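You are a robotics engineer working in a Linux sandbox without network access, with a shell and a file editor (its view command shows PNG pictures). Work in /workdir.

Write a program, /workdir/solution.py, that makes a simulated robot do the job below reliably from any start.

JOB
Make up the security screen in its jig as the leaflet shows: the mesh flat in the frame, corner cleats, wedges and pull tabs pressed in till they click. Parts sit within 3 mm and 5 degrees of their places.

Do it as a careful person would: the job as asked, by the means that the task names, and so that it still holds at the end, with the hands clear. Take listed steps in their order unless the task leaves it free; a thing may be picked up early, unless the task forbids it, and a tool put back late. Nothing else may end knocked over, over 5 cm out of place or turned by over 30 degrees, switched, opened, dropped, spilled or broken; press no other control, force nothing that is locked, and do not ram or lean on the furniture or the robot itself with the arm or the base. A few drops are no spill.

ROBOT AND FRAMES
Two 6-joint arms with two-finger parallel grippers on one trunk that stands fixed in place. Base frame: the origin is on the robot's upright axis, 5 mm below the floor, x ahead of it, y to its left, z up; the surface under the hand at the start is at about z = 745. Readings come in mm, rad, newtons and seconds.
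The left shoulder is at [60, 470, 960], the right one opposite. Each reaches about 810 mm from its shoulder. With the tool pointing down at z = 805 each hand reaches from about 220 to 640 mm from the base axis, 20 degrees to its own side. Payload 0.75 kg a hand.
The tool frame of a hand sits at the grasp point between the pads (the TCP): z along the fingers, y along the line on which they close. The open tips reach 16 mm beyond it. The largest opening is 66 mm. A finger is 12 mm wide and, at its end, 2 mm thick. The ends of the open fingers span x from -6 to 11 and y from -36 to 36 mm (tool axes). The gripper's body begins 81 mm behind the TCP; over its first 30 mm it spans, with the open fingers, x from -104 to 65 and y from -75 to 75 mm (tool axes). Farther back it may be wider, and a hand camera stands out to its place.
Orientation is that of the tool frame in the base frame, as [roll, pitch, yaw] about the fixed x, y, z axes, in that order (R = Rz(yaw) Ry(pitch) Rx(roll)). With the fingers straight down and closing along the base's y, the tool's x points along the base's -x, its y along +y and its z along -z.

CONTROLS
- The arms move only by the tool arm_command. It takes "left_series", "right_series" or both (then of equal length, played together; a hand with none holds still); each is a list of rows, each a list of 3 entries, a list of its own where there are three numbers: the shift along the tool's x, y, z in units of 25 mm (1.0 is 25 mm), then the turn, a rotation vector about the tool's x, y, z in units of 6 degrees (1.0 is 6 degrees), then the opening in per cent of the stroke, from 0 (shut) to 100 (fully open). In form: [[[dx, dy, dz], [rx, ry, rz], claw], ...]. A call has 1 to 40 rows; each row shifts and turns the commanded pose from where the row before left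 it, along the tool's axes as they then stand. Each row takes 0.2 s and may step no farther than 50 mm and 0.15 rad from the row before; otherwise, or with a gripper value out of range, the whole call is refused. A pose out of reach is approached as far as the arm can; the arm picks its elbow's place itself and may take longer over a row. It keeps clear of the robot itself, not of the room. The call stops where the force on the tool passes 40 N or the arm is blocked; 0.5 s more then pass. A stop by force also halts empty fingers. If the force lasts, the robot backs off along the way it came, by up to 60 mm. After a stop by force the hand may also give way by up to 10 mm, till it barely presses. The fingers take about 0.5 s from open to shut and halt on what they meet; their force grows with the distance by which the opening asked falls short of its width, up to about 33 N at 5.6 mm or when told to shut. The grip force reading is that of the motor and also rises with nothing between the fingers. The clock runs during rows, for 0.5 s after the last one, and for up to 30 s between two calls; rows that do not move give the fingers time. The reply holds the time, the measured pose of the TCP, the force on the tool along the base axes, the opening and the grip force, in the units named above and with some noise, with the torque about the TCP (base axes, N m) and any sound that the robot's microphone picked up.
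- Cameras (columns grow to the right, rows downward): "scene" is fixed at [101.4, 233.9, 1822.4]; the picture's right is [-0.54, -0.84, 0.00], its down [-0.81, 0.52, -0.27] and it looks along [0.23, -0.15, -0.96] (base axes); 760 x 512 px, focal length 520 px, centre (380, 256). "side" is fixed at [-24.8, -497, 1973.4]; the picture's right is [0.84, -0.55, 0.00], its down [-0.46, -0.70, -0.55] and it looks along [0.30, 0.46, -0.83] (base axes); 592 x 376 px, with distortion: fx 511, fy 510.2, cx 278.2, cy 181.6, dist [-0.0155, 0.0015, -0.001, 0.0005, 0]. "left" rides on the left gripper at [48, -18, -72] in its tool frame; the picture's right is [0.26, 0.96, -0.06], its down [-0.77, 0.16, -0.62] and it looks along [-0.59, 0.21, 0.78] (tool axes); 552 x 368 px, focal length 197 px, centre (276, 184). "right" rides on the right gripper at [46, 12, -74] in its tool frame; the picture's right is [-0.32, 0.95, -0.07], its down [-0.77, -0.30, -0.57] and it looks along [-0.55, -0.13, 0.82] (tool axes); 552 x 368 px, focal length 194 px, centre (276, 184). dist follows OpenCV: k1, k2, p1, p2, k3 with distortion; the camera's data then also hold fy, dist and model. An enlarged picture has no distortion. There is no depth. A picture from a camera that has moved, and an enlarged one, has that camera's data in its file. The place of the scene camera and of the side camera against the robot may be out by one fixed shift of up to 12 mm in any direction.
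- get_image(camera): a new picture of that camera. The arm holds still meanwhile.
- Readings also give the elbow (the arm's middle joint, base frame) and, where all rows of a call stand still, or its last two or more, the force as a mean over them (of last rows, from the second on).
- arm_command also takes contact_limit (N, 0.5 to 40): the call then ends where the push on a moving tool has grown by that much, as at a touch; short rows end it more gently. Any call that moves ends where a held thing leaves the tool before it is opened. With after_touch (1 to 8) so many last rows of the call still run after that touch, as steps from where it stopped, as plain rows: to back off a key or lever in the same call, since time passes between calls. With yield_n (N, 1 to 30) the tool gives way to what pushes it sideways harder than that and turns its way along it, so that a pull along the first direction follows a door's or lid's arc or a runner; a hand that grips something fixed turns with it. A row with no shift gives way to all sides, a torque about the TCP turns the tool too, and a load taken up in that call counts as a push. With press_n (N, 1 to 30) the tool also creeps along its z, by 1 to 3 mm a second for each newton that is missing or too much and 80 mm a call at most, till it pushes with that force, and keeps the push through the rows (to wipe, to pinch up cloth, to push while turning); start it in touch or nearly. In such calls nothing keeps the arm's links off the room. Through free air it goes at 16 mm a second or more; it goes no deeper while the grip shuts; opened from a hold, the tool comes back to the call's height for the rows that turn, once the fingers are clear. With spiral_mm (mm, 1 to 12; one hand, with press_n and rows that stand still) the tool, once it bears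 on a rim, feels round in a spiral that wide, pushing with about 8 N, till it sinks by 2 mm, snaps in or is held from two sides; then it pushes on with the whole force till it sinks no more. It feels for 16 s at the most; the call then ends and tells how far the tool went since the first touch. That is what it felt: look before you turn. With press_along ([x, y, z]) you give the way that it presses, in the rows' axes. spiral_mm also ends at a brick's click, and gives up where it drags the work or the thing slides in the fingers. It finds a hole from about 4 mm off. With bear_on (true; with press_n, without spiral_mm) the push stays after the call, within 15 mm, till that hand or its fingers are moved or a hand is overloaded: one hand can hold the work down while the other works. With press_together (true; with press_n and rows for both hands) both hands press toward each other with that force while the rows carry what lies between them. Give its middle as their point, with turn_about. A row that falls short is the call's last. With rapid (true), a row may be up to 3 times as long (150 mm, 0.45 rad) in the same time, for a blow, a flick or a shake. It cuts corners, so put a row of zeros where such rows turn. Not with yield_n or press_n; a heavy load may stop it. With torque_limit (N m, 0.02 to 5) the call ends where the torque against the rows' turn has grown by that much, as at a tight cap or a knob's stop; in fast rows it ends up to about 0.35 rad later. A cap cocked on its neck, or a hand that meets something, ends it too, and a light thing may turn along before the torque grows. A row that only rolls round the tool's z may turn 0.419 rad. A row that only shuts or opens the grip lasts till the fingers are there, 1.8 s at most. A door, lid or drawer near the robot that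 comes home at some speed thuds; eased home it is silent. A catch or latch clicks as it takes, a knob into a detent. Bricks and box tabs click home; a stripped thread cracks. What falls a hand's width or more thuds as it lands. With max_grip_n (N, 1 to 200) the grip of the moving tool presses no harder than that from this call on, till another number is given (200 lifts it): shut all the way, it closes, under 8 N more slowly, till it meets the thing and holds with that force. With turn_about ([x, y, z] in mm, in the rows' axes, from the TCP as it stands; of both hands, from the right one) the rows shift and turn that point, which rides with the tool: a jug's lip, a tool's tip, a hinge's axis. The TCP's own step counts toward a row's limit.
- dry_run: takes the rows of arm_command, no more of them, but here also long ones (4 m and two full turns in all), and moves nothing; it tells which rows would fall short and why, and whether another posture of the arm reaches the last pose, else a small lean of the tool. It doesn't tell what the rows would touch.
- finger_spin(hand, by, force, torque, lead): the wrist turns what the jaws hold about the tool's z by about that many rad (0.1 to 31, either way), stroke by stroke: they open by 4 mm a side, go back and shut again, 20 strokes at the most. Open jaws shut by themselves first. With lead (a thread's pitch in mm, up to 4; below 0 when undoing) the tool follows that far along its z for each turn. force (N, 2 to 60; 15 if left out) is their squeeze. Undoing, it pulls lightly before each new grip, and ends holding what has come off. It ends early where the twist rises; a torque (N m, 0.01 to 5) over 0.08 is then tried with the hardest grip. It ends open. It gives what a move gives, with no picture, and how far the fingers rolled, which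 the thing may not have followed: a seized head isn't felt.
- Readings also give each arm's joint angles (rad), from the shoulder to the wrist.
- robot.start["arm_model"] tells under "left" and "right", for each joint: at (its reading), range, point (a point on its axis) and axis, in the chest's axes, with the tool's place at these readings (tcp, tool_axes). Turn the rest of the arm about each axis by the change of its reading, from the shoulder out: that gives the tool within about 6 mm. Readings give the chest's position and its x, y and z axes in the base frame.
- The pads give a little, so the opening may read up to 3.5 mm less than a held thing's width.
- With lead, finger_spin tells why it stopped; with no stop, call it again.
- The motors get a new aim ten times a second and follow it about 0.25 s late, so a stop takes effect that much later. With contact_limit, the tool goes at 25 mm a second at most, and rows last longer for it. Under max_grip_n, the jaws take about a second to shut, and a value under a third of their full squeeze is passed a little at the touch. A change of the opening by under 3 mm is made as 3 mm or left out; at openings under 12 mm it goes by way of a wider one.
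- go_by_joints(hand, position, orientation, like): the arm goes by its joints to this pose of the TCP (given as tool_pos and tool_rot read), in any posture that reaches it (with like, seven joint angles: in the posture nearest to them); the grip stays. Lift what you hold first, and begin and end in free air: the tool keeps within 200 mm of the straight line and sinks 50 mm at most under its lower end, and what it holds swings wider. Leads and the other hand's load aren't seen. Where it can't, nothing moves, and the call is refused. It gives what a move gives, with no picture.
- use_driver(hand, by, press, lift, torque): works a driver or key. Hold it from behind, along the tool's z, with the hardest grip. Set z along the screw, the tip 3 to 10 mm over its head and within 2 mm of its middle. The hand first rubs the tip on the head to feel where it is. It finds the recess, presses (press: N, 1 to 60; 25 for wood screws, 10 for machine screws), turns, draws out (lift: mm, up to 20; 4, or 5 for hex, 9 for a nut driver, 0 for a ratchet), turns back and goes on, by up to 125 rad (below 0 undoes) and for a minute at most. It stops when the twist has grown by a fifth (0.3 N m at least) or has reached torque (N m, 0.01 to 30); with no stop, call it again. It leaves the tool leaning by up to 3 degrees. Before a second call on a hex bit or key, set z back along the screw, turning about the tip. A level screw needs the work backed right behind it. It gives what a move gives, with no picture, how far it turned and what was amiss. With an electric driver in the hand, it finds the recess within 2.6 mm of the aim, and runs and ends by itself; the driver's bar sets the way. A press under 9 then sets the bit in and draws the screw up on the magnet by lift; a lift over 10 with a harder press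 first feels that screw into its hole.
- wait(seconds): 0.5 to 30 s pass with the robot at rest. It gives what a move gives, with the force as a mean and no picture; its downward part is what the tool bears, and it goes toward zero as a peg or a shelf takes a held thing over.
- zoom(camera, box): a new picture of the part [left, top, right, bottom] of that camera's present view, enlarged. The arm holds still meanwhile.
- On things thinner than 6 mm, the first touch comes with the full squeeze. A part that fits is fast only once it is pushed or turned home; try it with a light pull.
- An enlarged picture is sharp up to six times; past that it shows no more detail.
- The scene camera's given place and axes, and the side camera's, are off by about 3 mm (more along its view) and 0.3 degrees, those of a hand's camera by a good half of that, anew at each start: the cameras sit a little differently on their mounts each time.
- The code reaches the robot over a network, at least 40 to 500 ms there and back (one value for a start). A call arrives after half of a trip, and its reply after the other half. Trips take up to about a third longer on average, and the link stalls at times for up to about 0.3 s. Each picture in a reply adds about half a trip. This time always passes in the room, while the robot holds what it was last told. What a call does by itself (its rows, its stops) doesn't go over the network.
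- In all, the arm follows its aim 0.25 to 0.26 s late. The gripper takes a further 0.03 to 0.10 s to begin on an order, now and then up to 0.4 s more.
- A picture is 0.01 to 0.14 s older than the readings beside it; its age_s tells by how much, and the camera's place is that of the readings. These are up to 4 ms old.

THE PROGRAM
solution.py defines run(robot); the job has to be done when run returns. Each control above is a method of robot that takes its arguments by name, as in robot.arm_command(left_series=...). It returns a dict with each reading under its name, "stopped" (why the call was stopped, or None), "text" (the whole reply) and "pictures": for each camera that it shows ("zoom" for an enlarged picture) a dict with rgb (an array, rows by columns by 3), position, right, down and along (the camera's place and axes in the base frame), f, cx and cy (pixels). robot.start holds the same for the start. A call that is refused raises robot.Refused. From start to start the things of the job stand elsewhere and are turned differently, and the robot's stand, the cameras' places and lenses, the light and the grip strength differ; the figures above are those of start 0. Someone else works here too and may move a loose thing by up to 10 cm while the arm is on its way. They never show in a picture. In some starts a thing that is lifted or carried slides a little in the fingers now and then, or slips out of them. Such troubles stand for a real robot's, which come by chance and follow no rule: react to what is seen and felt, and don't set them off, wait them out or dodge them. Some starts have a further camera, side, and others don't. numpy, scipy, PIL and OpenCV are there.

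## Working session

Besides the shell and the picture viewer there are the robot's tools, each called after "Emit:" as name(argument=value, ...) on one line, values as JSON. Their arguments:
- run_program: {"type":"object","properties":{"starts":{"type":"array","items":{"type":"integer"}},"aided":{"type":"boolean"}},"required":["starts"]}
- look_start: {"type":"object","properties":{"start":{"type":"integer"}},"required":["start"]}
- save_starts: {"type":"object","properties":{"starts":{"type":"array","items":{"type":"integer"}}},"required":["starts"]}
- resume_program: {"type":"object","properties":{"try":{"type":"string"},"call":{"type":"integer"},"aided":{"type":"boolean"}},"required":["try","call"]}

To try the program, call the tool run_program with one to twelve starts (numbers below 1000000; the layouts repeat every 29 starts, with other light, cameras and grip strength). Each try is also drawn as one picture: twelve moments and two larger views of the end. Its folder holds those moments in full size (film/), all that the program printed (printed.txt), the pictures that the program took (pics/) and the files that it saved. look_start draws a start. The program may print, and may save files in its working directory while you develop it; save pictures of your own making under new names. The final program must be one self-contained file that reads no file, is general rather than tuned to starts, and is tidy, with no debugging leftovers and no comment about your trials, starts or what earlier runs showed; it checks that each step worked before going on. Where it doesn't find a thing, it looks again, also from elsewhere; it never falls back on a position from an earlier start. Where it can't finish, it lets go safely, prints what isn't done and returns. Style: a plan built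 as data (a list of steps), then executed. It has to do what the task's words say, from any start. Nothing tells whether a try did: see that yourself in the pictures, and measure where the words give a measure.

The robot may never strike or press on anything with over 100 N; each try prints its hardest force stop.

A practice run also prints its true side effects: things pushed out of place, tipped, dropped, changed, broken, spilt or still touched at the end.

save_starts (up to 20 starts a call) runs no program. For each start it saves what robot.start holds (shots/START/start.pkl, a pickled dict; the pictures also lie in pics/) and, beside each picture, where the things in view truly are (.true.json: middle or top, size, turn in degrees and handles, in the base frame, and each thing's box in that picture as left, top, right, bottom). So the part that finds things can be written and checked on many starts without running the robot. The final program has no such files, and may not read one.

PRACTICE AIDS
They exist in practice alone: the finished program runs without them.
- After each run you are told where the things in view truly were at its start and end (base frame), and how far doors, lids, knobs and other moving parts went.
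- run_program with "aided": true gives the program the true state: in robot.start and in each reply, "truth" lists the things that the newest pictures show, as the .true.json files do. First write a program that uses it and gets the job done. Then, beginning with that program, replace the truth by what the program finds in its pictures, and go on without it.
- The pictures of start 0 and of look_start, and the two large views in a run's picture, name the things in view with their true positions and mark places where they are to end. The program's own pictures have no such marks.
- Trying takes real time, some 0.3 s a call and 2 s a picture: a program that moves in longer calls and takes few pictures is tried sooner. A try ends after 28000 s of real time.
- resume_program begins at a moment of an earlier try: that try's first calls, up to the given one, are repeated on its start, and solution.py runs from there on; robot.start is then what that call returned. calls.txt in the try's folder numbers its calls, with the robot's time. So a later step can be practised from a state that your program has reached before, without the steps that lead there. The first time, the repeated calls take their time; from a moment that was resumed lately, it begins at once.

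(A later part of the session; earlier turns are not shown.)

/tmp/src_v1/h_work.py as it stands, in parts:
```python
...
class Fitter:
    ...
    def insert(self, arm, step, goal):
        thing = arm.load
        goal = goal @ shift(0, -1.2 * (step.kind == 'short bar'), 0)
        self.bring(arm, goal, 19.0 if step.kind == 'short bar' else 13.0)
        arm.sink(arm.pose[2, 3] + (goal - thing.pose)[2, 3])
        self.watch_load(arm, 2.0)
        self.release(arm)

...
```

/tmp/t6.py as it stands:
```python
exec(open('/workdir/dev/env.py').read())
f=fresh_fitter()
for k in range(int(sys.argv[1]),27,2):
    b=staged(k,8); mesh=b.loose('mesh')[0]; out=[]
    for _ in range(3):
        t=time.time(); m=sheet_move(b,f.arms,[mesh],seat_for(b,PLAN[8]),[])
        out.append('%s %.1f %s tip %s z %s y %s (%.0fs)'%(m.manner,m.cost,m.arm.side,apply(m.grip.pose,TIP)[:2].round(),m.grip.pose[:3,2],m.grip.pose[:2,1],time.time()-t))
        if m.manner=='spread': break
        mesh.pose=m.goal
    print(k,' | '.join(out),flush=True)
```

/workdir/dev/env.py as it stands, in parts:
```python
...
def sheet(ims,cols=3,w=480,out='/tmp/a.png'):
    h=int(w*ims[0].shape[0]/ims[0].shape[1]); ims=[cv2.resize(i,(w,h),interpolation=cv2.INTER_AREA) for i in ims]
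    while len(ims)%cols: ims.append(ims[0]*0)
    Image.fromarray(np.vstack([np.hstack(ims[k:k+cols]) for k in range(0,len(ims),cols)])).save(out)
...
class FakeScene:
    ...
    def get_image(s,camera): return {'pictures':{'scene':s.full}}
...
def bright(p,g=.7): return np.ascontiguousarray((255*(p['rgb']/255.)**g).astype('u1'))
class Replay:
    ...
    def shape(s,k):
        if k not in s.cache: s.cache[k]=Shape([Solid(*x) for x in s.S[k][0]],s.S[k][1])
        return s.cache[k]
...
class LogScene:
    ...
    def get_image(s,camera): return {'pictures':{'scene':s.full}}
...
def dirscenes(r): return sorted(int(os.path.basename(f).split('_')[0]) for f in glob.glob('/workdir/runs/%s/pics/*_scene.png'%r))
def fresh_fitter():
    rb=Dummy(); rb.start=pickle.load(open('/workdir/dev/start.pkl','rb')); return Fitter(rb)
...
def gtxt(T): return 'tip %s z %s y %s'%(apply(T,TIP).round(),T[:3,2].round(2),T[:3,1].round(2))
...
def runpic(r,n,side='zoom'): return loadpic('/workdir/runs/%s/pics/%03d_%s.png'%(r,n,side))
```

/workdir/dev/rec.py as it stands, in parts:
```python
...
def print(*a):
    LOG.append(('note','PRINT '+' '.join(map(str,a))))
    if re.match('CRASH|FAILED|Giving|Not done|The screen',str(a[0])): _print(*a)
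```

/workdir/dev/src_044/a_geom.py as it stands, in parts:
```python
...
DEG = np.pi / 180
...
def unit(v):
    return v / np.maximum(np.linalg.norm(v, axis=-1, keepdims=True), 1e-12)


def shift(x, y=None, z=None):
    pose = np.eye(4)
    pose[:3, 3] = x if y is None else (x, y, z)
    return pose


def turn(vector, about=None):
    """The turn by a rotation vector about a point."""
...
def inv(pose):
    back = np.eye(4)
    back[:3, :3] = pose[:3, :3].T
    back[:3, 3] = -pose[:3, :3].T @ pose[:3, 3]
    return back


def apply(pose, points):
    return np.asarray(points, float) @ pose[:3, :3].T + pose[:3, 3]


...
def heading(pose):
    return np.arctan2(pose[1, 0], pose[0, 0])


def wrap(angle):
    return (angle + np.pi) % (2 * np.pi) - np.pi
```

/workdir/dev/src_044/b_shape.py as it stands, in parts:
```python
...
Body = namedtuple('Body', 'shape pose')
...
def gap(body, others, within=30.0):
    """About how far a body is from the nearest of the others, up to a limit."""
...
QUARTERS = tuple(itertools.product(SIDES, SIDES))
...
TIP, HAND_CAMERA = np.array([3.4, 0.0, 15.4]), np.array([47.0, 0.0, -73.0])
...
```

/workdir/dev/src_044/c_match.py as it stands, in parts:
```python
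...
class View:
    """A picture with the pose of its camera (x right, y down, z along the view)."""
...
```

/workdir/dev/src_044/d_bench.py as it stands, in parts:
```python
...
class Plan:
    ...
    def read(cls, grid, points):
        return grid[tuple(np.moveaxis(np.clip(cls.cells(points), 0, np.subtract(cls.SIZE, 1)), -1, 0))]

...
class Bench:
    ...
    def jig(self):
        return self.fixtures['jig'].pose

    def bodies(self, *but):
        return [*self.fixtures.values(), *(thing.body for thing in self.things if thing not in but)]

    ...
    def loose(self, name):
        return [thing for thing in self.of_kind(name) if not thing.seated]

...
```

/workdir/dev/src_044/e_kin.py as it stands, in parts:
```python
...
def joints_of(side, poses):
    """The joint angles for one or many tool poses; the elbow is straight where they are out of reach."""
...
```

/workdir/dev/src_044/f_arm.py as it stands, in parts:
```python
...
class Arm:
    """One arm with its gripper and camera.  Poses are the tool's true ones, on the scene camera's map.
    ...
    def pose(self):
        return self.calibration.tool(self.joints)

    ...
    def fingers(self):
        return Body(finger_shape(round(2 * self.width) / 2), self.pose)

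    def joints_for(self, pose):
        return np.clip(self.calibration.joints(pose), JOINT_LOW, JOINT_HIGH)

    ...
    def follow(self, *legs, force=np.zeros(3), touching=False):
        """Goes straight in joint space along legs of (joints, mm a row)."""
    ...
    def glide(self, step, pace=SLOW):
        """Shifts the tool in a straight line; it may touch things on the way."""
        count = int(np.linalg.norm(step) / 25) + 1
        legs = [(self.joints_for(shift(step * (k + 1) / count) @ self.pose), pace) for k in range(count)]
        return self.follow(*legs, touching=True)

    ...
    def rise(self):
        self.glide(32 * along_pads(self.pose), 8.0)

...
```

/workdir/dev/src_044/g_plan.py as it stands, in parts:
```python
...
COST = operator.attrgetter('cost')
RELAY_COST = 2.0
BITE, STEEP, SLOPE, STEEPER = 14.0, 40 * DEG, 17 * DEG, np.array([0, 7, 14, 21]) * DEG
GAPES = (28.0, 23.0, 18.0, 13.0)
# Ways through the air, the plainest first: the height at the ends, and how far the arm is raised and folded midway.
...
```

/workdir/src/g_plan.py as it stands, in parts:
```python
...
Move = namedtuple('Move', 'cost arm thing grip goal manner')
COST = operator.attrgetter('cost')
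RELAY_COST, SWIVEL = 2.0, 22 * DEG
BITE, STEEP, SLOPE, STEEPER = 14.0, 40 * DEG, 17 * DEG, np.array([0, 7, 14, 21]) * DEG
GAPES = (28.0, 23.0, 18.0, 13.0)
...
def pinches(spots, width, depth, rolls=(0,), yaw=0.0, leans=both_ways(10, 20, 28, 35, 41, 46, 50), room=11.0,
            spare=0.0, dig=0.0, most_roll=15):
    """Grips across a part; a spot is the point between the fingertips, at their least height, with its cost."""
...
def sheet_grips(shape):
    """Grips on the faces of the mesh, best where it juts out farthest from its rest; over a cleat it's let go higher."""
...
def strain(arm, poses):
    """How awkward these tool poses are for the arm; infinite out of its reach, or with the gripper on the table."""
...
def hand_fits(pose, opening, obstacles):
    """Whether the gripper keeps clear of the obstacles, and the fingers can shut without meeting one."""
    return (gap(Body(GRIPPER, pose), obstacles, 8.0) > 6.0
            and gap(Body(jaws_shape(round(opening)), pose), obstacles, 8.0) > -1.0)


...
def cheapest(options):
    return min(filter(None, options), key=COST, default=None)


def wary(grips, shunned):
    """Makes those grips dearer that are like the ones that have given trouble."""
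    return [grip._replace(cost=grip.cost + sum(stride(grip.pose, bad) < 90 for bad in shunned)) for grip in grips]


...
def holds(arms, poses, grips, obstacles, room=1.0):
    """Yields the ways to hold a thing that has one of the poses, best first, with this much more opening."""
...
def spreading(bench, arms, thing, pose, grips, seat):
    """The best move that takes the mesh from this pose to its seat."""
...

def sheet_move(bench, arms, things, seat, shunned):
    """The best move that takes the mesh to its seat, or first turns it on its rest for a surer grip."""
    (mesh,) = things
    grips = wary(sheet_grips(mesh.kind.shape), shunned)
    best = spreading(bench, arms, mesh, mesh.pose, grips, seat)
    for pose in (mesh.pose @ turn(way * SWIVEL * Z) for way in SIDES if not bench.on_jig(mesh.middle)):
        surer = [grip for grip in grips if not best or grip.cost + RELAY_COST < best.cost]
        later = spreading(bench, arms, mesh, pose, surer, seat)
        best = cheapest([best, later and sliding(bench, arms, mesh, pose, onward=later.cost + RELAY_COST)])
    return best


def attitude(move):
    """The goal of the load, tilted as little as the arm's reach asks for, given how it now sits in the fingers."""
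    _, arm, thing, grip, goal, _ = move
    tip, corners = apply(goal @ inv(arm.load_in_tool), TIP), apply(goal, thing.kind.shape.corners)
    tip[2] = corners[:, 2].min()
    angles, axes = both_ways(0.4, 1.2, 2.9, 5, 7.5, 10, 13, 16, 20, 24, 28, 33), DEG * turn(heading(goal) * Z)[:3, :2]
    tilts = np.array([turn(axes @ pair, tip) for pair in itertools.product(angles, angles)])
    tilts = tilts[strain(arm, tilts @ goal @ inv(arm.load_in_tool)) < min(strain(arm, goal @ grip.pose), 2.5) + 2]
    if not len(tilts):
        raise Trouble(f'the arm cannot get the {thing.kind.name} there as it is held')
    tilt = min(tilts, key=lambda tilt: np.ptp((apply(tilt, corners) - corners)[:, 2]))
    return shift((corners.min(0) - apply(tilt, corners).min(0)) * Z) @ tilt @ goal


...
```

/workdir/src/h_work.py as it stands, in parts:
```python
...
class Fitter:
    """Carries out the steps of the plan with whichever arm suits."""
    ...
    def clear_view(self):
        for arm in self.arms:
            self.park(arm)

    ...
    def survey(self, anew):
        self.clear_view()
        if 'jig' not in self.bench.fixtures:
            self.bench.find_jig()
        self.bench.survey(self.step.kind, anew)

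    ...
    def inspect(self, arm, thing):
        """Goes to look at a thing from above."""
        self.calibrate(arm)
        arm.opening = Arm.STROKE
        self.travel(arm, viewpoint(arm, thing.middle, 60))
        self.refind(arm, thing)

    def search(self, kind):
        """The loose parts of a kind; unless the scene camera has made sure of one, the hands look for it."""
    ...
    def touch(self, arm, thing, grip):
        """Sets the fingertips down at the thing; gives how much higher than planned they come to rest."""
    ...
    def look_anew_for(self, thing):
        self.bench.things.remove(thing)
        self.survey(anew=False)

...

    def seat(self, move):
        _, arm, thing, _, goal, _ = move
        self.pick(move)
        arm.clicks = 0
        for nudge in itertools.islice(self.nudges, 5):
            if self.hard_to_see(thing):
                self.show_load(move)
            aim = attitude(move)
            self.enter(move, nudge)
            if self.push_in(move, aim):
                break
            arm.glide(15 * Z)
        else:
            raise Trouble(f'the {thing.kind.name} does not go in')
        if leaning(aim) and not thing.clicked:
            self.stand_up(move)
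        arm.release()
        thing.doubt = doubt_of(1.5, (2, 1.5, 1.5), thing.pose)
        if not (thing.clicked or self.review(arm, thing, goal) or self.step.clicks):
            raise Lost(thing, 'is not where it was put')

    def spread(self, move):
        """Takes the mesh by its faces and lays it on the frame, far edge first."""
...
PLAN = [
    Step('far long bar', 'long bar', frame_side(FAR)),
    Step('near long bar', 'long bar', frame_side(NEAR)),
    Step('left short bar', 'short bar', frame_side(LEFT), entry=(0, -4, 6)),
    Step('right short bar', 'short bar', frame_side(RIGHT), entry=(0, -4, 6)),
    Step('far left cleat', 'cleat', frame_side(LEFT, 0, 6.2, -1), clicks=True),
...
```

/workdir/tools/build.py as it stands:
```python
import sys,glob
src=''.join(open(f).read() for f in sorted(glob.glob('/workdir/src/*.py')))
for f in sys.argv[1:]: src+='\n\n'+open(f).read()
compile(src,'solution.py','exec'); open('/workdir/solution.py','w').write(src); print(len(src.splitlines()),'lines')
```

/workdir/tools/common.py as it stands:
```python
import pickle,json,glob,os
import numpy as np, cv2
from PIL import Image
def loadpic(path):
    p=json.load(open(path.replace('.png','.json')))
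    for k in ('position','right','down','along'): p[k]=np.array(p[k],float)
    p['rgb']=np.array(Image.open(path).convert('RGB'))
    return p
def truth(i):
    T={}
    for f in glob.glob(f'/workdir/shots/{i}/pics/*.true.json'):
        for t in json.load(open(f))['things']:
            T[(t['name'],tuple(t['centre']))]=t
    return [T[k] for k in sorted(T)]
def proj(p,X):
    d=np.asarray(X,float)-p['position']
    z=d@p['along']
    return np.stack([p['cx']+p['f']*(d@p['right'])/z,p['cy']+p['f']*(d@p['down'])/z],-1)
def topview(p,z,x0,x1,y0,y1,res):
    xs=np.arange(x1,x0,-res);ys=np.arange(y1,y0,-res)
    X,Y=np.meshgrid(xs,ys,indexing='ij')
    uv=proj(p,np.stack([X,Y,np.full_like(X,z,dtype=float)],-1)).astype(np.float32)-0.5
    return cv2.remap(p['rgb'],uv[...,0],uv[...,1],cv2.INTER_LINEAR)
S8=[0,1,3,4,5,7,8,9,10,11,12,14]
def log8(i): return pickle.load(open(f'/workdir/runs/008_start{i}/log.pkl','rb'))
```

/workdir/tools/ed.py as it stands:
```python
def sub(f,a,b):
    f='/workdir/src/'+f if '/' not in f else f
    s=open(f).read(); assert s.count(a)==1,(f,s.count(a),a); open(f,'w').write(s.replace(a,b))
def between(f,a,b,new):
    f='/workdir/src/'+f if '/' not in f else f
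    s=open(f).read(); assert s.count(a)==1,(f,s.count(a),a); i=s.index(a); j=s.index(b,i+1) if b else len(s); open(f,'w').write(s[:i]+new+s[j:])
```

Emit:
run_program(starts=[458,437,445,455], aided=true)

```text
start 458: the program crashed; ended at 176 s after 69 calls; force stops 0; side effects: none; picture: runs/046_start458/film.png
truly, at the start (base frame, mm): long frame bar middle [628.0, 104.0, 742.0], turned 90.0 degrees; short frame bar middle [562.0, 219.0, 742.0], turned -79.0 degrees; long frame bar middle [461.0, 283.0, 742.0], turned 98.0 degrees; short frame bar middle [367.0, 212.0, 742.0], turned -52.0 degrees; steel mesh sheet middle [639.0, -298.0, 761.0], turned -56.0 degrees; corner cleat middle [230.0, 382.0, 743.0], turned -3.0 degrees; long mesh wedge middle [478.0, -389.0, 751.0], turned -99.0 degrees; corner cleat middle [362.0, -188.0, 743.0], turned -108.0 degrees; short mesh wedge middle [400.0, -377.0, 751.0], turned 81.0 degrees; pull tab middle [266.0, 191.0, 742.0], turned -13.0 degrees; corner cleat middle [276.0, 125.0, 743.0], turned -86.0 degrees; long mesh wedge middle [439.0, -383.0, 751.0], turned -99.0 degrees; corner cleat middle [293.0, 25.0, 743.0], turned -55.0 degrees; short mesh wedge middle [306.0, -338.0, 743.0], turned 98.0 degrees; pull tab middle [355.0, -110.0, 742.0], turned -9.0 degrees; wedge board middle [420.0, -380.0, 743.0], turned -99.0 degrees
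truly, at the end (base frame, mm): long frame bar middle [628.0, 104.0, 742.0], turned 90.0 degrees; short frame bar middle [562.0, 219.0, 742.0], turned -79.0 degrees; long frame bar middle [461.0, 283.0, 742.0], turned 98.0 degrees; short frame bar middle [367.0, 212.0, 742.0], turned -52.0 degrees; steel mesh sheet middle [639.0, -297.0, 761.0], turned -56.0 degrees; corner cleat middle [230.0, 382.0, 743.0], turned -3.0 degrees; long mesh wedge middle [478.0, -389.0, 751.0], turned -99.0 degrees; corner cleat middle [362.0, -188.0, 743.0], turned -108.0 degrees; short mesh wedge middle [400.0, -377.0, 751.0], turned 81.0 degrees; pull tab middle [266.0, 191.0, 742.0], turned -13.0 degrees; corner cleat middle [276.0, 125.0, 743.0], turned -86.0 degrees; long mesh wedge middle [439.0, -383.0, 751.0], turned -99.0 degrees; corner cleat middle [293.0, 25.0, 743.0], turned -55.0 degrees; short mesh wedge middle [306.0, -338.0, 743.0], turned 98.0 degrees; pull tab middle [355.0, -110.0, 742.0], turned -9.0 degrees; mesh rest middle [641.0, -299.0, 748.0], turned -63.0 degrees
haul 3.1
[('steel', [639.0, -298.0, 761.0], -56.0, 0), ('mesh ', [641.0, -299.0, 748.0], -63.0, 0)]
Traceback (most recent call last):
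  File "solution.py", line 2466, in run
    felt=f.haul(m); h1=heading(m.thing.pose); f.inspect(m.arm,m.thing)
                                              ~~~~~~~~~^^^^^^^^^^^^^^^
  File "solution.py", line 1995, in inspect
    self.refind(arm, thing)
    ~~~~~~~~~~~^^^^^^^^^^^^
  File "solution.py", line 1988, in refind
    raise Trouble(f'the {thing.kind.name} lies otherwise than it seemed to')
<run_path>.Trouble: the mesh lies otherwise than it seemed to

start 437: the program crashed; ended at 112 s after 50 calls; force stops 0; side effects: none; picture: runs/046_start437/film.png
truly, at the start (base frame, mm): long frame bar middle [558.0, 411.0, 739.0], turned 94.0 degrees; short frame bar middle [372.0, 389.0, 739.0], turned -70.0 degrees; long frame bar middle [471.0, 357.0, 739.0], turned 94.0 degrees; short frame bar middle [315.0, 331.0, 739.0], turned -75.0 degrees; steel mesh sheet middle [626.0, -219.0, 758.0], turned 119.0 degrees; corner cleat middle [254.0, 313.0, 740.0], turned -76.0 degrees; long mesh wedge middle [454.0, -268.0, 749.0], turned -72.0 degrees; corner cleat middle [251.0, 171.0, 740.0], turned 22.0 degrees; short mesh wedge middle [372.0, -296.0, 749.0], turned 108.0 degrees; pull tab middle [301.0, -131.0, 739.0], turned 56.0 degrees; corner cleat middle [326.0, 53.0, 740.0], turned 41.0 degrees; long mesh wedge middle [413.0, -282.0, 749.0], turned -72.0 degrees; corner cleat middle [306.0, 124.0, 740.0], turned -150.0 degrees; short mesh wedge middle [331.0, -309.0, 749.0], turned 108.0 degrees; pull tab middle [392.0, -116.0, 739.0], turned -54.0 degrees; wedge board middle [392.0, -289.0, 740.0], turned -72.0 degrees
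truly, at the end (base frame, mm): long frame bar middle [558.0, 411.0, 739.0], turned 94.0 degrees; short frame bar middle [372.0, 389.0, 739.0], turned -70.0 degrees; long frame bar middle [471.0, 357.0, 739.0], turned 94.0 degrees; short frame bar middle [315.0, 331.0, 739.0], turned -75.0 degrees; steel mesh sheet middle [626.0, -219.0, 758.0], turned 118.0 degrees; corner cleat middle [254.0, 313.0, 740.0], turned -76.0 degrees; long mesh wedge middle [454.0, -268.0, 749.0], turned -72.0 degrees; corner cleat middle [251.0, 171.0, 740.0], turned 22.0 degrees; short mesh wedge middle [372.0, -296.0, 749.0], turned 108.0 degrees; pull tab middle [301.0, -131.0, 739.0], turned 56.0 degrees; corner cleat middle [326.0, 53.0, 740.0], turned 41.0 degrees; long mesh wedge middle [413.0, -282.0, 749.0], turned -72.0 degrees; corner cleat middle [306.0, 124.0, 740.0], turned -150.0 degrees; short mesh wedge middle [331.0, -309.0, 749.0], turned 108.0 degrees; pull tab middle [392.0, -116.0, 739.0], turned -54.0 degrees; mesh rest middle [632.0, -220.0, 744.0], turned -56.0 degrees
haul 2.7
[('steel', [626.0, -219.0, 758.0], 119.0, 0), ('mesh ', [632.0, -220.0, 744.0], -56.0, 0)]
Traceback (most recent call last):
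  File "solution.py", line 2466, in run
    felt=f.haul(m); h1=heading(m.thing.pose); f.inspect(m.arm,m.thing)
                                              ~~~~~~~~~^^^^^^^^^^^^^^^
  File "solution.py", line 1995, in inspect
    self.refind(arm, thing)
    ~~~~~~~~~~~^^^^^^^^^^^^
  File "solution.py", line 1980, in refind
    raise Lost(thing, 'is not where it was')
<run_path>.Lost: the mesh is not where it was

start 445: the program crashed; ended at 117 s after 62 calls; force stops 0; side effects: none; picture: runs/046_start445/film.png
truly, at the start (base frame, mm): long frame bar middle [403.0, 147.0, 751.0], turned -94.0 degrees; short frame bar middle [528.0, 226.0, 751.0], turned 76.0 degrees; long frame bar middle [474.0, 289.0, 751.0], turned -96.0 degrees; short frame bar middle [608.0, 138.0, 751.0], turned -98.0 degrees; steel mesh sheet middle [579.0, -419.0, 772.0], turned 116.0 degrees; corner cleat middle [352.0, -36.0, 752.0], turned -60.0 degrees; long mesh wedge middle [473.0, -448.0, 760.0], turned -93.0 degrees; corner cleat middle [321.0, 174.0, 752.0], turned 162.0 degrees; short mesh wedge middle [723.0, -388.0, 751.0], turned 63.0 degrees; pull tab middle [376.0, -169.0, 750.0], turned -151.0 degrees; corner cleat middle [329.0, 66.0, 752.0], turned -81.0 degrees; long mesh wedge middle [431.0, -454.0, 760.0], turned -92.0 degrees; corner cleat middle [595.0, -275.0, 752.0], turned -86.0 degrees; short mesh wedge middle [441.0, -285.0, 751.0], turned -10.0 degrees; pull tab middle [393.0, 315.0, 750.0], turned -90.0 degrees; wedge board middle [411.0, -445.0, 752.0], turned -93.0 degrees
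truly, at the end (base frame, mm): long frame bar middle [403.0, 147.0, 751.0], turned -94.0 degrees; short frame bar middle [528.0, 226.0, 751.0], turned 76.0 degrees; long frame bar middle [474.0, 289.0, 751.0], turned -96.0 degrees; short frame bar middle [608.0, 138.0, 751.0], turned -98.0 degrees; steel mesh sheet middle [580.0, -419.0, 772.0], turned 116.0 degrees; corner cleat middle [352.0, -36.0, 752.0], turned -60.0 degrees; long mesh wedge middle [473.0, -448.0, 760.0], turned -93.0 degrees; corner cleat middle [321.0, 174.0, 752.0], turned 162.0 degrees; short mesh wedge middle [723.0, -388.0, 751.0], turned 63.0 degrees; pull tab middle [376.0, -169.0, 750.0], turned -151.0 degrees; corner cleat middle [329.0, 66.0, 752.0], turned -81.0 degrees; long mesh wedge middle [431.0, -454.0, 760.0], turned -92.0 degrees; corner cleat middle [595.0, -275.0, 752.0], turned -86.0 degrees; short mesh wedge middle [441.0, -285.0, 751.0], turned -10.0 degrees; pull tab middle [393.0, 315.0, 750.0], turned -90.0 degrees; mesh rest middle [579.0, -415.0, 758.0], turned -71.0 degrees
haul 2.5
[('steel', [579.0, -419.0, 772.0], 116.0, 0), ('mesh ', [579.0, -415.0, 758.0], -71.0, 0)]
Traceback (most recent call last):
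  File "solution.py", line 2466, in run
    felt=f.haul(m); h1=heading(m.thing.pose); f.inspect(m.arm,m.thing)
                                              ~~~~~~~~~^^^^^^^^^^^^^^^
  File "solution.py", line 1995, in inspect
    self.refind(arm, thing)
    ~~~~~~~~~~~^^^^^^^^^^^^
  File "solution.py", line 1988, in refind
    raise Trouble(f'the {thing.kind.name} lies otherwise than it seemed to')
<run_path>.Trouble: the mesh lies otherwise than it seemed to

start 455: the program crashed; ended at 128 s after 49 calls; force stops 0; side effects: none; picture: runs/046_start455/film.png
truly, at the start (base frame, mm): long frame bar middle [549.0, 100.0, 755.0], turned -60.0 degrees; short frame bar middle [364.0, 201.0, 755.0], turned -80.0 degrees; long frame bar middle [430.0, 162.0, 755.0], turned -86.0 degrees; short frame bar middle [310.0, 105.0, 755.0], turned -73.0 degrees; steel mesh sheet middle [519.0, -489.0, 774.0], turned 127.0 degrees; corner cleat middle [312.0, -322.0, 756.0], turned -119.0 degrees; long mesh wedge middle [627.0, -344.0, 756.0], turned -100.0 degrees; corner cleat middle [228.0, 147.0, 756.0], turned 18.0 degrees; short mesh wedge middle [306.0, -468.0, 765.0], turned 86.0 degrees; pull tab middle [240.0, 345.0, 755.0], turned 65.0 degrees; corner cleat middle [261.0, -69.0, 756.0], turned -62.0 degrees; long mesh wedge middle [349.0, -471.0, 765.0], turned -94.0 degrees; corner cleat middle [281.0, -168.0, 756.0], turned -179.0 degrees; short mesh wedge middle [263.0, -465.0, 765.0], turned 86.0 degrees; pull tab middle [288.0, -232.0, 755.0], turned 32.0 degrees; wedge board middle [327.0, -469.0, 756.0], turned -94.0 degrees
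truly, at the end (base frame, mm): long frame bar middle [549.0, 100.0, 755.0], turned -60.0 degrees; short frame bar middle [364.0, 201.0, 755.0], turned -80.0 degrees; long frame bar middle [430.0, 162.0, 755.0], turned -86.0 degrees; short frame bar middle [310.0, 105.0, 755.0], turned -73.0 degrees; steel mesh sheet middle [519.0, -489.0, 774.0], turned 127.0 degrees; corner cleat middle [312.0, -322.0, 756.0], turned -119.0 degrees; long mesh wedge middle [627.0, -344.0, 756.0], turned -100.0 degrees; corner cleat middle [228.0, 147.0, 756.0], turned 18.0 degrees; short mesh wedge middle [306.0, -468.0, 765.0], turned 86.0 degrees; pull tab middle [240.0, 345.0, 755.0], turned 65.0 degrees; corner cleat middle [261.0, -69.0, 756.0], turned -62.0 degrees; long mesh wedge middle [349.0, -471.0, 765.0], turned -94.0 degrees; corner cleat middle [281.0, -168.0, 756.0], turned -179.0 degrees; short mesh wedge middle [263.0, -465.0, 765.0], turned 86.0 degrees; pull tab middle [288.0, -232.0, 755.0], turned 32.0 degrees; mesh rest middle [520.0, -485.0, 760.0], turned -87.0 degrees
haul 2.9
[('steel', [519.0, -489.0, 774.0], 127.0, 0), ('mesh ', [520.0, -485.0, 760.0], -87.0, 0)]
Traceback (most recent call last):
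  File "solution.py", line 2466, in run
    felt=f.haul(m); h1=heading(m.thing.pose); f.inspect(m.arm,m.thing)
                                              ~~~~~~~~~^^^^^^^^^^^^^^^
  File "solution.py", line 1995, in inspect
    self.refind(arm, thing)
    ~~~~~~~~~~~^^^^^^^^^^^^
  File "solution.py", line 1988, in refind
    raise Trouble(f'the {thing.kind.name} lies otherwise than it seemed to')
<run_path>.Trouble: the mesh lies otherwise than it seemed to
```

```bash
cd /workdir && cp dev/solution_044.py solution.py
```

```text
(no output)
```

```bash
cd /workdir && python3 - <<'EOF'
import sys; sys.path.insert(0,'tools')
from ed import sub,between
G='g_plan.py'; H='h_work.py'
between(G,'def sheet_move(','def attitude(','''def swivels(bench, arms, mesh):
    """Yields the moves that turn the mesh by a push on its side near a corner, and leave it well on its rest."""
    (x, y, _), obstacles = mesh.kind.shape.high, bench.bodies(mesh)
    for end, side in QUARTERS:
        goal = mesh.pose @ turn(-end * side * SWIVEL * Z, -end * SWIVEL_PIVOT * X)
        off_rest = np.linalg.norm((goal - bench.fixtures['rest'].pose)[:2, 3])
        if off_rest < 20 and gap(Body(mesh.kind.shape, goal), obstacles) > 1:
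            spot = (end * (x - 12), side * (y + 6 + RUN_UP), -8, 0)
            grips = [grip for yaw in (0, np.pi / 2) for grip in pinches([spot], 0.0, 10.0, yaw=yaw, room=0.0)
                     if -0.6 < side * grip.pose[1, 2] < 0.2]
            yield next((Move(cost + RELAY_COST, arm, mesh, grip, goal, 'swivel')
                        for cost, arm, grip, _ in holds(arms, [mesh.pose], grips, obstacles)
                        if strain(arm, goal @ grip.pose) < 1 and hand_fits(goal @ grip.pose, 0, obstacles)), None)


def sheet_move(bench, arms, things, seat, shunned):
    """The best move that takes the mesh to its seat, or first turns it for a surer grip; None if there is none."""
    (mesh,) = things
    grips = wary(sheet_grips(mesh.kind.shape), shunned)
    best = spreading(bench, arms, mesh, mesh.pose, grips, seat)
    for move in filter(None, swivels(bench, arms, mesh)):
        surer = [grip for grip in grips if not best or move.cost + grip.cost < best.cost]
        later = spreading(bench, arms, mesh, move.goal, surer, seat)
        best = cheapest([best, later and move._replace(cost=move.cost + later.cost)])
    return best


''')
sub(G,'RELAY_COST, SWIVEL = 2.0, 22 * DEG\n','RELAY_COST = 2.0\nSWIVEL, SWIVEL_PIVOT, RUN_UP = 22 * DEG, 40.0, 8.0\n')
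sub(H,'''    def seat(self, move):''','''    def swivel(self, move):
        """Turns the mesh on its rest with the side of the shut fingers."""
        _, arm, thing, grip, goal, _ = move
        motion = inv(thing.pose) @ goal @ shift(-RUN_UP * np.sign(apply(grip.pose, TIP)[1]) * Y)
        self.inspect(arm, thing)
        self.touch(arm, thing, grip)
        start, end = arm.tip, thing.pose @ motion @ grip.pose
        arm.follow((arm.joints_for(end), Arm.SLOW))
        arm.glide(RUN_UP * unit(start - arm.tip))
        arm.rise()
        self.look_anew_for(thing)

    def seat(self, move):''')
EOF
grep -n "^QUARTERS\|^SIDES" src/*.py; python3 /tmp/t6.py 0 > /tmp/o0 & python3 /tmp/t6.py 1 > /tmp/o1; wait; cat /tmp/o0 /tmp/o1 | sort -n | grep -v "^[0-9]* spread [01]"
```

```text
src/b_shape.py:113:SIDES = (1, -1)
src/b_shape.py:114:QUARTERS = tuple(itertools.product(SIDES, SIDES))
2 swivel 2.7 right tip [79. 75.] z [ 0.17  0.   -0.98] y [-0. -1.] (5s) | spread 0.6 right tip [-78.  20.] z [ 0.95 -0.31  0.  ] y [-0.  0.] (0s)
6 spread 2.0 right tip [-84.  19.] z [ 0.88 -0.47  0.  ] y [-0.  0.] (2s)
10 swivel 3.9 right tip [-76. -73.] z [-0.47  0.   -0.88] y [0. 1.] (18s) | spread 0.5 right tip [-75.  19.] z [ 0.95 -0.31  0.  ] y [-0.  0.] (1s)
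13 spread 2.0 right tip [-80.  20.] z [ 0.95 -0.31  0.  ] y [-0.  0.] (3s)
17 swivel 2.8 right tip [83. 77.] z [ 0.  0. -1.] y [0. 1.] (9s) | spread 0.8 right tip [-82.  21.] z [ 0.95 -0.31  0.  ] y [-0.  0.] (1s)
20 swivel 2.9 right tip [-79. -75.] z [ 0.  0. -1.] y [0. 1.] (25s) | spread 0.9 right tip [-78.  20.] z [ 0.95 -0.31  0.  ] y [0. 0.] (2s)
23 swivel 3.6 right tip [71. 69.] z [ 0.  0. -1.] y [0. 1.] (16s) | spread 1.6 right tip [-71.  16.] z [ 0.88 -0.47  0.  ] y [-0.  0.] (2s)
```

```bash
cd /workdir && sed -i "s/bench.fixtures\['rest'\].pose/bench.fixtures.get('rest', mesh.body).pose/" src/g_plan.py && cat > dev/swivel.py <<'EOF'
def run(robot):
  f=Fitter(robot); f.step=PLAN[8]; b=f.bench; f.survey(True)
  def tr(c):
    r=robot.get_image(camera=c); return [(t['name'][:5],t['centre'],t['yaw'],t['tilt']) for t in r.get('truth',[]) if 'sheet' in t['name'] or 'rest' in t['name']]
  seat=b.jig@f.step.place
  try:
    for k in range(3):
        m=sheet_move(b,f.arms,f.search(b.kinds['mesh']),seat,[])
        print(m.manner,round(m.cost,1),apply(m.grip.pose,TIP).round())
        if m.manner=='spread': break
        h=heading(m.thing.pose); f.swivel(m)
        print(['seen %.1f'%(wrap(2*(heading(t.pose)-h))/2/DEG) for t in b.loose('mesh')],tr('scene'))
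    if m.manner=='spread': f.spread(m)
  except Trouble as t: print(t)
  f.clear_view()
EOF
python3 tools/build.py dev/swivel.py
```

```text
2498 lines
```

Emit:
run_program(starts=[458,437,455], aided=true)

```text
start 458: the program ran to its end; ended at 239 s after 98 calls; force stops 0; side effects: none; picture: runs/047_start458/film.png
truly, at the start (base frame, mm): long frame bar middle [628.0, 104.0, 742.0], turned 90.0 degrees; short frame bar middle [562.0, 219.0, 742.0], turned -79.0 degrees; long frame bar middle [461.0, 283.0, 742.0], turned 98.0 degrees; short frame bar middle [367.0, 212.0, 742.0], turned -52.0 degrees; steel mesh sheet middle [639.0, -298.0, 761.0], turned -56.0 degrees; corner cleat middle [230.0, 382.0, 743.0], turned -3.0 degrees; long mesh wedge middle [478.0, -389.0, 751.0], turned -99.0 degrees; corner cleat middle [362.0, -188.0, 743.0], turned -108.0 degrees; short mesh wedge middle [400.0, -377.0, 751.0], turned 81.0 degrees; pull tab middle [266.0, 191.0, 742.0], turned -13.0 degrees; corner cleat middle [276.0, 125.0, 743.0], turned -86.0 degrees; long mesh wedge middle [439.0, -383.0, 751.0], turned -99.0 degrees; corner cleat middle [293.0, 25.0, 743.0], turned -55.0 degrees; short mesh wedge middle [306.0, -338.0, 743.0], turned 98.0 degrees; pull tab middle [355.0, -110.0, 742.0], turned -9.0 degrees; wedge board middle [420.0, -380.0, 743.0], turned -99.0 degrees
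truly, at the end (base frame, mm): long frame bar middle [628.0, 104.0, 742.0], turned 90.0 degrees; short frame bar middle [562.0, 219.0, 742.0], turned -79.0 degrees; long frame bar middle [461.0, 283.0, 742.0], turned 98.0 degrees; short frame bar middle [367.0, 212.0, 742.0], turned -52.0 degrees; steel mesh sheet middle [490.0, -38.0, 754.0], turned -83.0 degrees; corner cleat middle [230.0, 382.0, 743.0], turned -3.0 degrees; long mesh wedge middle [478.0, -389.0, 751.0], turned -99.0 degrees; corner cleat middle [362.0, -188.0, 743.0], turned -108.0 degrees; short mesh wedge middle [400.0, -377.0, 751.0], turned 81.0 degrees; pull tab middle [266.0, 191.0, 742.0], turned -13.0 degrees; corner cleat middle [276.0, 125.0, 743.0], turned -86.0 degrees; long mesh wedge middle [439.0, -383.0, 751.0], turned -99.0 degrees; corner cleat middle [293.0, 25.0, 743.0], turned -55.0 degrees; short mesh wedge middle [306.0, -338.0, 743.0], turned 98.0 degrees; pull tab middle [355.0, -110.0, 742.0], turned -9.0 degrees
swivel 3.2 [71. 69. -8.]
['seen -37.6'] [('steel', [635.0, -318.0, 761.0], -94.0, 0)]
spread 0.4 [-70.  18.   1.]

start 437: the program ran to its end; ended at 160 s after 78 calls; force stops 0; side effects: none; picture: runs/047_start437/film.png
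truly, at the start (base frame, mm): long frame bar middle [558.0, 411.0, 739.0], turned 94.0 degrees; short frame bar middle [372.0, 389.0, 739.0], turned -70.0 degrees; long frame bar middle [471.0, 357.0, 739.0], turned 94.0 degrees; short frame bar middle [315.0, 331.0, 739.0], turned -75.0 degrees; steel mesh sheet middle [626.0, -219.0, 758.0], turned 119.0 degrees; corner cleat middle [254.0, 313.0, 740.0], turned -76.0 degrees; long mesh wedge middle [454.0, -268.0, 749.0], turned -72.0 degrees; corner cleat middle [251.0, 171.0, 740.0], turned 22.0 degrees; short mesh wedge middle [372.0, -296.0, 749.0], turned 108.0 degrees; pull tab middle [301.0, -131.0, 739.0], turned 56.0 degrees; corner cleat middle [326.0, 53.0, 740.0], turned 41.0 degrees; long mesh wedge middle [413.0, -282.0, 749.0], turned -72.0 degrees; corner cleat middle [306.0, 124.0, 740.0], turned -150.0 degrees; short mesh wedge middle [331.0, -309.0, 749.0], turned 108.0 degrees; pull tab middle [392.0, -116.0, 739.0], turned -54.0 degrees; wedge board middle [392.0, -289.0, 740.0], turned -72.0 degrees
truly, at the end (base frame, mm): long frame bar middle [558.0, 411.0, 739.0], turned 94.0 degrees; short frame bar middle [372.0, 389.0, 739.0], turned -70.0 degrees; long frame bar middle [471.0, 357.0, 739.0], turned 94.0 degrees; short frame bar middle [315.0, 331.0, 739.0], turned -75.0 degrees; steel mesh sheet middle [474.0, 95.0, 753.0], turned 100.0 degrees; corner cleat middle [254.0, 313.0, 740.0], turned -76.0 degrees; long mesh wedge middle [454.0, -268.0, 749.0], turned -72.0 degrees; corner cleat middle [251.0, 171.0, 740.0], turned 22.0 degrees; short mesh wedge middle [372.0, -296.0, 749.0], turned 108.0 degrees; pull tab middle [301.0, -131.0, 739.0], turned 56.0 degrees; corner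 cleat middle [326.0, 53.0, 740.0], turned 41.0 degrees; long mesh wedge middle [413.0, -282.0, 749.0], turned -72.0 degrees; corner cleat middle [306.0, 124.0, 740.0], turned -150.0 degrees; short mesh wedge middle [331.0, -309.0, 749.0], turned 108.0 degrees; pull tab middle [392.0, -116.0, 739.0], turned -54.0 degrees; pull handle box middle [426.0, -877.0, 746.0], turned -85.0 degrees
swivel 2.6 [80. 75. -7.]
['seen -37.9'] [('steel', [620.0, -239.0, 758.0], 81.0, 0)]
spread 0.1 [-78.  24.   1.]

start 455: the program ran to its end; ended at 246 s after 83 calls; force stops 0; side effects: none; picture: runs/047_start455/film.png
truly, at the start (base frame, mm): long frame bar middle [549.0, 100.0, 755.0], turned -60.0 degrees; short frame bar middle [364.0, 201.0, 755.0], turned -80.0 degrees; long frame bar middle [430.0, 162.0, 755.0], turned -86.0 degrees; short frame bar middle [310.0, 105.0, 755.0], turned -73.0 degrees; steel mesh sheet middle [519.0, -489.0, 774.0], turned 127.0 degrees; corner cleat middle [312.0, -322.0, 756.0], turned -119.0 degrees; long mesh wedge middle [627.0, -344.0, 756.0], turned -100.0 degrees; corner cleat middle [228.0, 147.0, 756.0], turned 18.0 degrees; short mesh wedge middle [306.0, -468.0, 765.0], turned 86.0 degrees; pull tab middle [240.0, 345.0, 755.0], turned 65.0 degrees; corner cleat middle [261.0, -69.0, 756.0], turned -62.0 degrees; long mesh wedge middle [349.0, -471.0, 765.0], turned -94.0 degrees; corner cleat middle [281.0, -168.0, 756.0], turned -179.0 degrees; short mesh wedge middle [263.0, -465.0, 765.0], turned 86.0 degrees; pull tab middle [288.0, -232.0, 755.0], turned 32.0 degrees; wedge board middle [327.0, -469.0, 756.0], turned -94.0 degrees
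truly, at the end (base frame, mm): long frame bar middle [549.0, 100.0, 755.0], turned -60.0 degrees; short frame bar middle [364.0, 201.0, 755.0], turned -80.0 degrees; long frame bar middle [430.0, 162.0, 755.0], turned -86.0 degrees; short frame bar middle [310.0, 105.0, 755.0], turned -73.0 degrees; steel mesh sheet middle [441.0, -151.0, 768.0], turned 92.0 degrees; corner cleat middle [312.0, -322.0, 756.0], turned -119.0 degrees; long mesh wedge middle [627.0, -344.0, 756.0], turned -100.0 degrees; corner cleat middle [228.0, 147.0, 756.0], turned 18.0 degrees; short mesh wedge middle [306.0, -468.0, 765.0], turned 86.0 degrees; pull tab middle [240.0, 345.0, 755.0], turned 65.0 degrees; corner cleat middle [261.0, -69.0, 756.0], turned -62.0 degrees; long mesh wedge middle [349.0, -471.0, 765.0], turned -94.0 degrees; corner cleat middle [281.0, -168.0, 756.0], turned -179.0 degrees; short mesh wedge middle [263.0, -465.0, 765.0], turned 86.0 degrees; pull tab middle [288.0, -232.0, 755.0], turned 32.0 degrees; wedge board middle [327.0, -469.0, 756.0], turned -94.0 degrees
swivel 2.8 [-80. -75.  -8.]
['seen -24.9'] [('steel', [509.0, -483.0, 774.0], 102.0, 0)]
spread 0.6 [-78.  20.   1.]
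```

```bash
cd /workdir && cp dev/solution_044.py solution.py
```

```text
(no output)
```

```bash
cd /workdir && cat > /tmp/t7.py <<'EOF'
exec(open('/workdir/dev/env.py').read())
f=fresh_fitter(); a=[a for a in f.arms if a.side=='right'][0]; ims=[]
for r,c,yaw in (('047_start458',(639,-298,761),124),('047_start437',(626,-219,758),119),('047_start455',(519,-489,774),127)):
    N=sorted(int(os.path.basename(p).split('_')[0]) for p in glob.glob('/workdir/runs/%s/pics/*_right.png'%r)); S=dirscenes(r)
    n=[n for n in N if n<S[-2]][-1]
    p=runpic(r,n,'right'); v=View(p); T=v.told@inv(a.calibration.mount); M=shift(*c)@turn(yaw*DEG*Z); G=inv(M)@T
    print(r,N,S,gtxt(T),'| in mesh',gtxt(G),joints_of('right',T)); ims.append(bright(p))
for r in ('047_start458','047_start437','047_start455'):
    ims.append(bright(runpic(r,dirscenes(r)[-2]+2)))
sheet([cv2.resize(i,(552,368)) for i in ims])
EOF
python3 /tmp/t7.py; ls runs/047_start437/film; sed -n 40,58p runs/047_start437/calls.txt | tr '\n' ';'
```

```text
047_start458 [0, 64, 66, 69, 71, 74, 77, 79, 96, 99, 108, 110, 118] [0, 7, 9, 90, 93] tip [ 547. -292.  783.] z [ 0.05 -0.05 -1.  ] y [-0.81 -0.58 -0.01] | in mesh tip [57. 73. 22.] z [-0.07 -0.02 -1.  ] y [-0.03  1.   -0.01] [ 0.39  0.75  1.32 -0.08  1.05 -1.77]
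047_start437 [0, 35, 37, 40, 42, 46, 49, 52, 68, 72, 81, 84, 92] [0, 7, 9, 61, 64] tip [ 513. -187.  778.] z [-0.16  0.1  -0.98] y [ 0.83  0.55 -0.08] | in mesh tip [83. 83. 20.] z [ 0.16  0.09 -0.98] y [ 0.08 -0.99 -0.08] [0.49 0.91 1.03 0.17 1.3  1.42]
047_start455 [0, 36, 39, 42, 45, 48, 51, 54, 72, 75, 84, 87, 95] [0, 7, 9, 65, 68] tip [ 624. -508.  792.] z [ 0.04  0.03 -1.  ] y [-0.73 -0.69 -0.05] | in mesh tip [-78. -72.  18.] z [ 0.01 -0.05 -1.  ] y [-0.11  0.99 -0.05] [-0.08  0.89  1.    0.04  1.22 -2.42]
00_0s.png
01_11s.png
02_20s.png
03_31s.png
04_49s.png
05_72s.png
06_84s.png
07_102s.png
08_114s.png
09_127s.png
10_151s.png
11_160s.png
40 84.4 s get_image;41 86.2 s arm_command;42 87.8 s arm_command;43 93.7 s arm_command;44 94.9 s arm_command;45 96.4 s arm_command;46 102.3 s arm_command;47 102.5 s get_image;48 102.8 s zoom;49 105.4 s zoom;50 106.0 s get_image;51 107.0 s go_by_joints;52 113.7 s arm_command;53 113.9 s get_image;54 118.8 s arm_command;55 120.2 s arm_command;56 120.4 s get_image;57 122.4 s arm_command;58 123.7 s arm_command;
```

View /tmp/a.png

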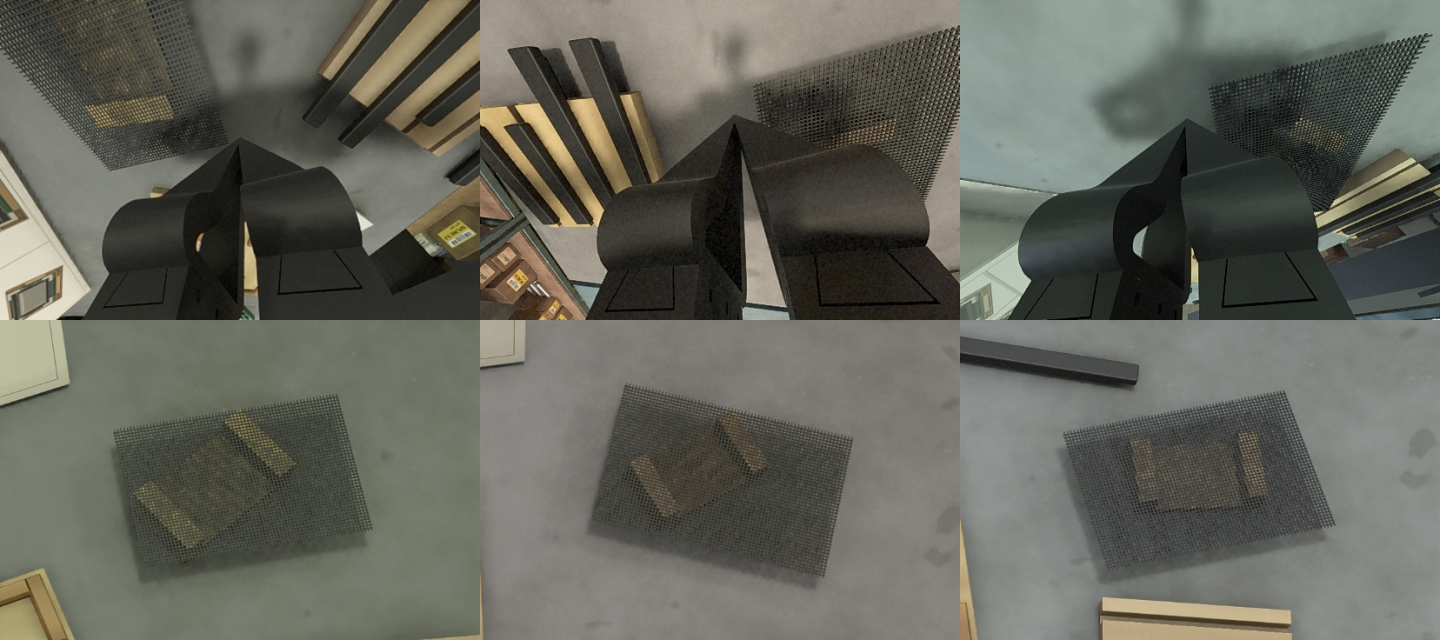

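```bash
cd /workdir && python3 - <<'EOF'
import sys; sys.path.insert(0,'tools')
from ed import sub,between
sub('g_plan.py','22 * DEG, 40.0, 8.0','19 * DEG, 40.0, 8.0')
sub('h_work.py','''        arm.rise()
        self.look_anew_for(thing)

    def seat(''','''        arm.rise()
        self.clear_view()
        self.look_anew_for(thing)

    def seat(''')
EOF
cat > dev/swivel.py <<'EOF'
def run(robot):
  f=Fitter(robot); f.step=PLAN[8]; b=f.bench; f.survey(True)
  def tr(c):
    r=robot.get_image(camera=c); return ' '.join('%s %s %d t%d'%(t['name'][:1],np.int32(t['centre']),t['yaw'],t['tilt']) for t in r.get('truth',[]) if 'sheet' in t['name'] or 'rest' in t['name'])
  seat=b.jig@f.step.place; old=Arm.follow
  def follow(a,*l,**k):
    r=old(a,*l,**k)
    if len(l)==1: print('  tip',apply(inv(m.thing.pose),a.tip).round(),tr(a.side))
    return r
  try:
    for k in range(3):
        m=sheet_move(b,f.arms,f.search(b.kinds['mesh']),seat,[])
        print(m.manner,round(m.cost,1),apply(m.grip.pose,TIP).round(),m.grip.pose[:2,2].round(1),m.grip.pose[:2,1].round(1))
        if m.manner=='spread': break
        Arm.follow=follow; f.swivel(m); Arm.follow=old
        print(tr('scene'))
    if m.manner=='spread' and k: f.spread(m)
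  except Trouble as t: print(t)
  f.clear_view()
EOF
python3 tools/build.py dev/swivel.py
```

```text
2503 lines
```

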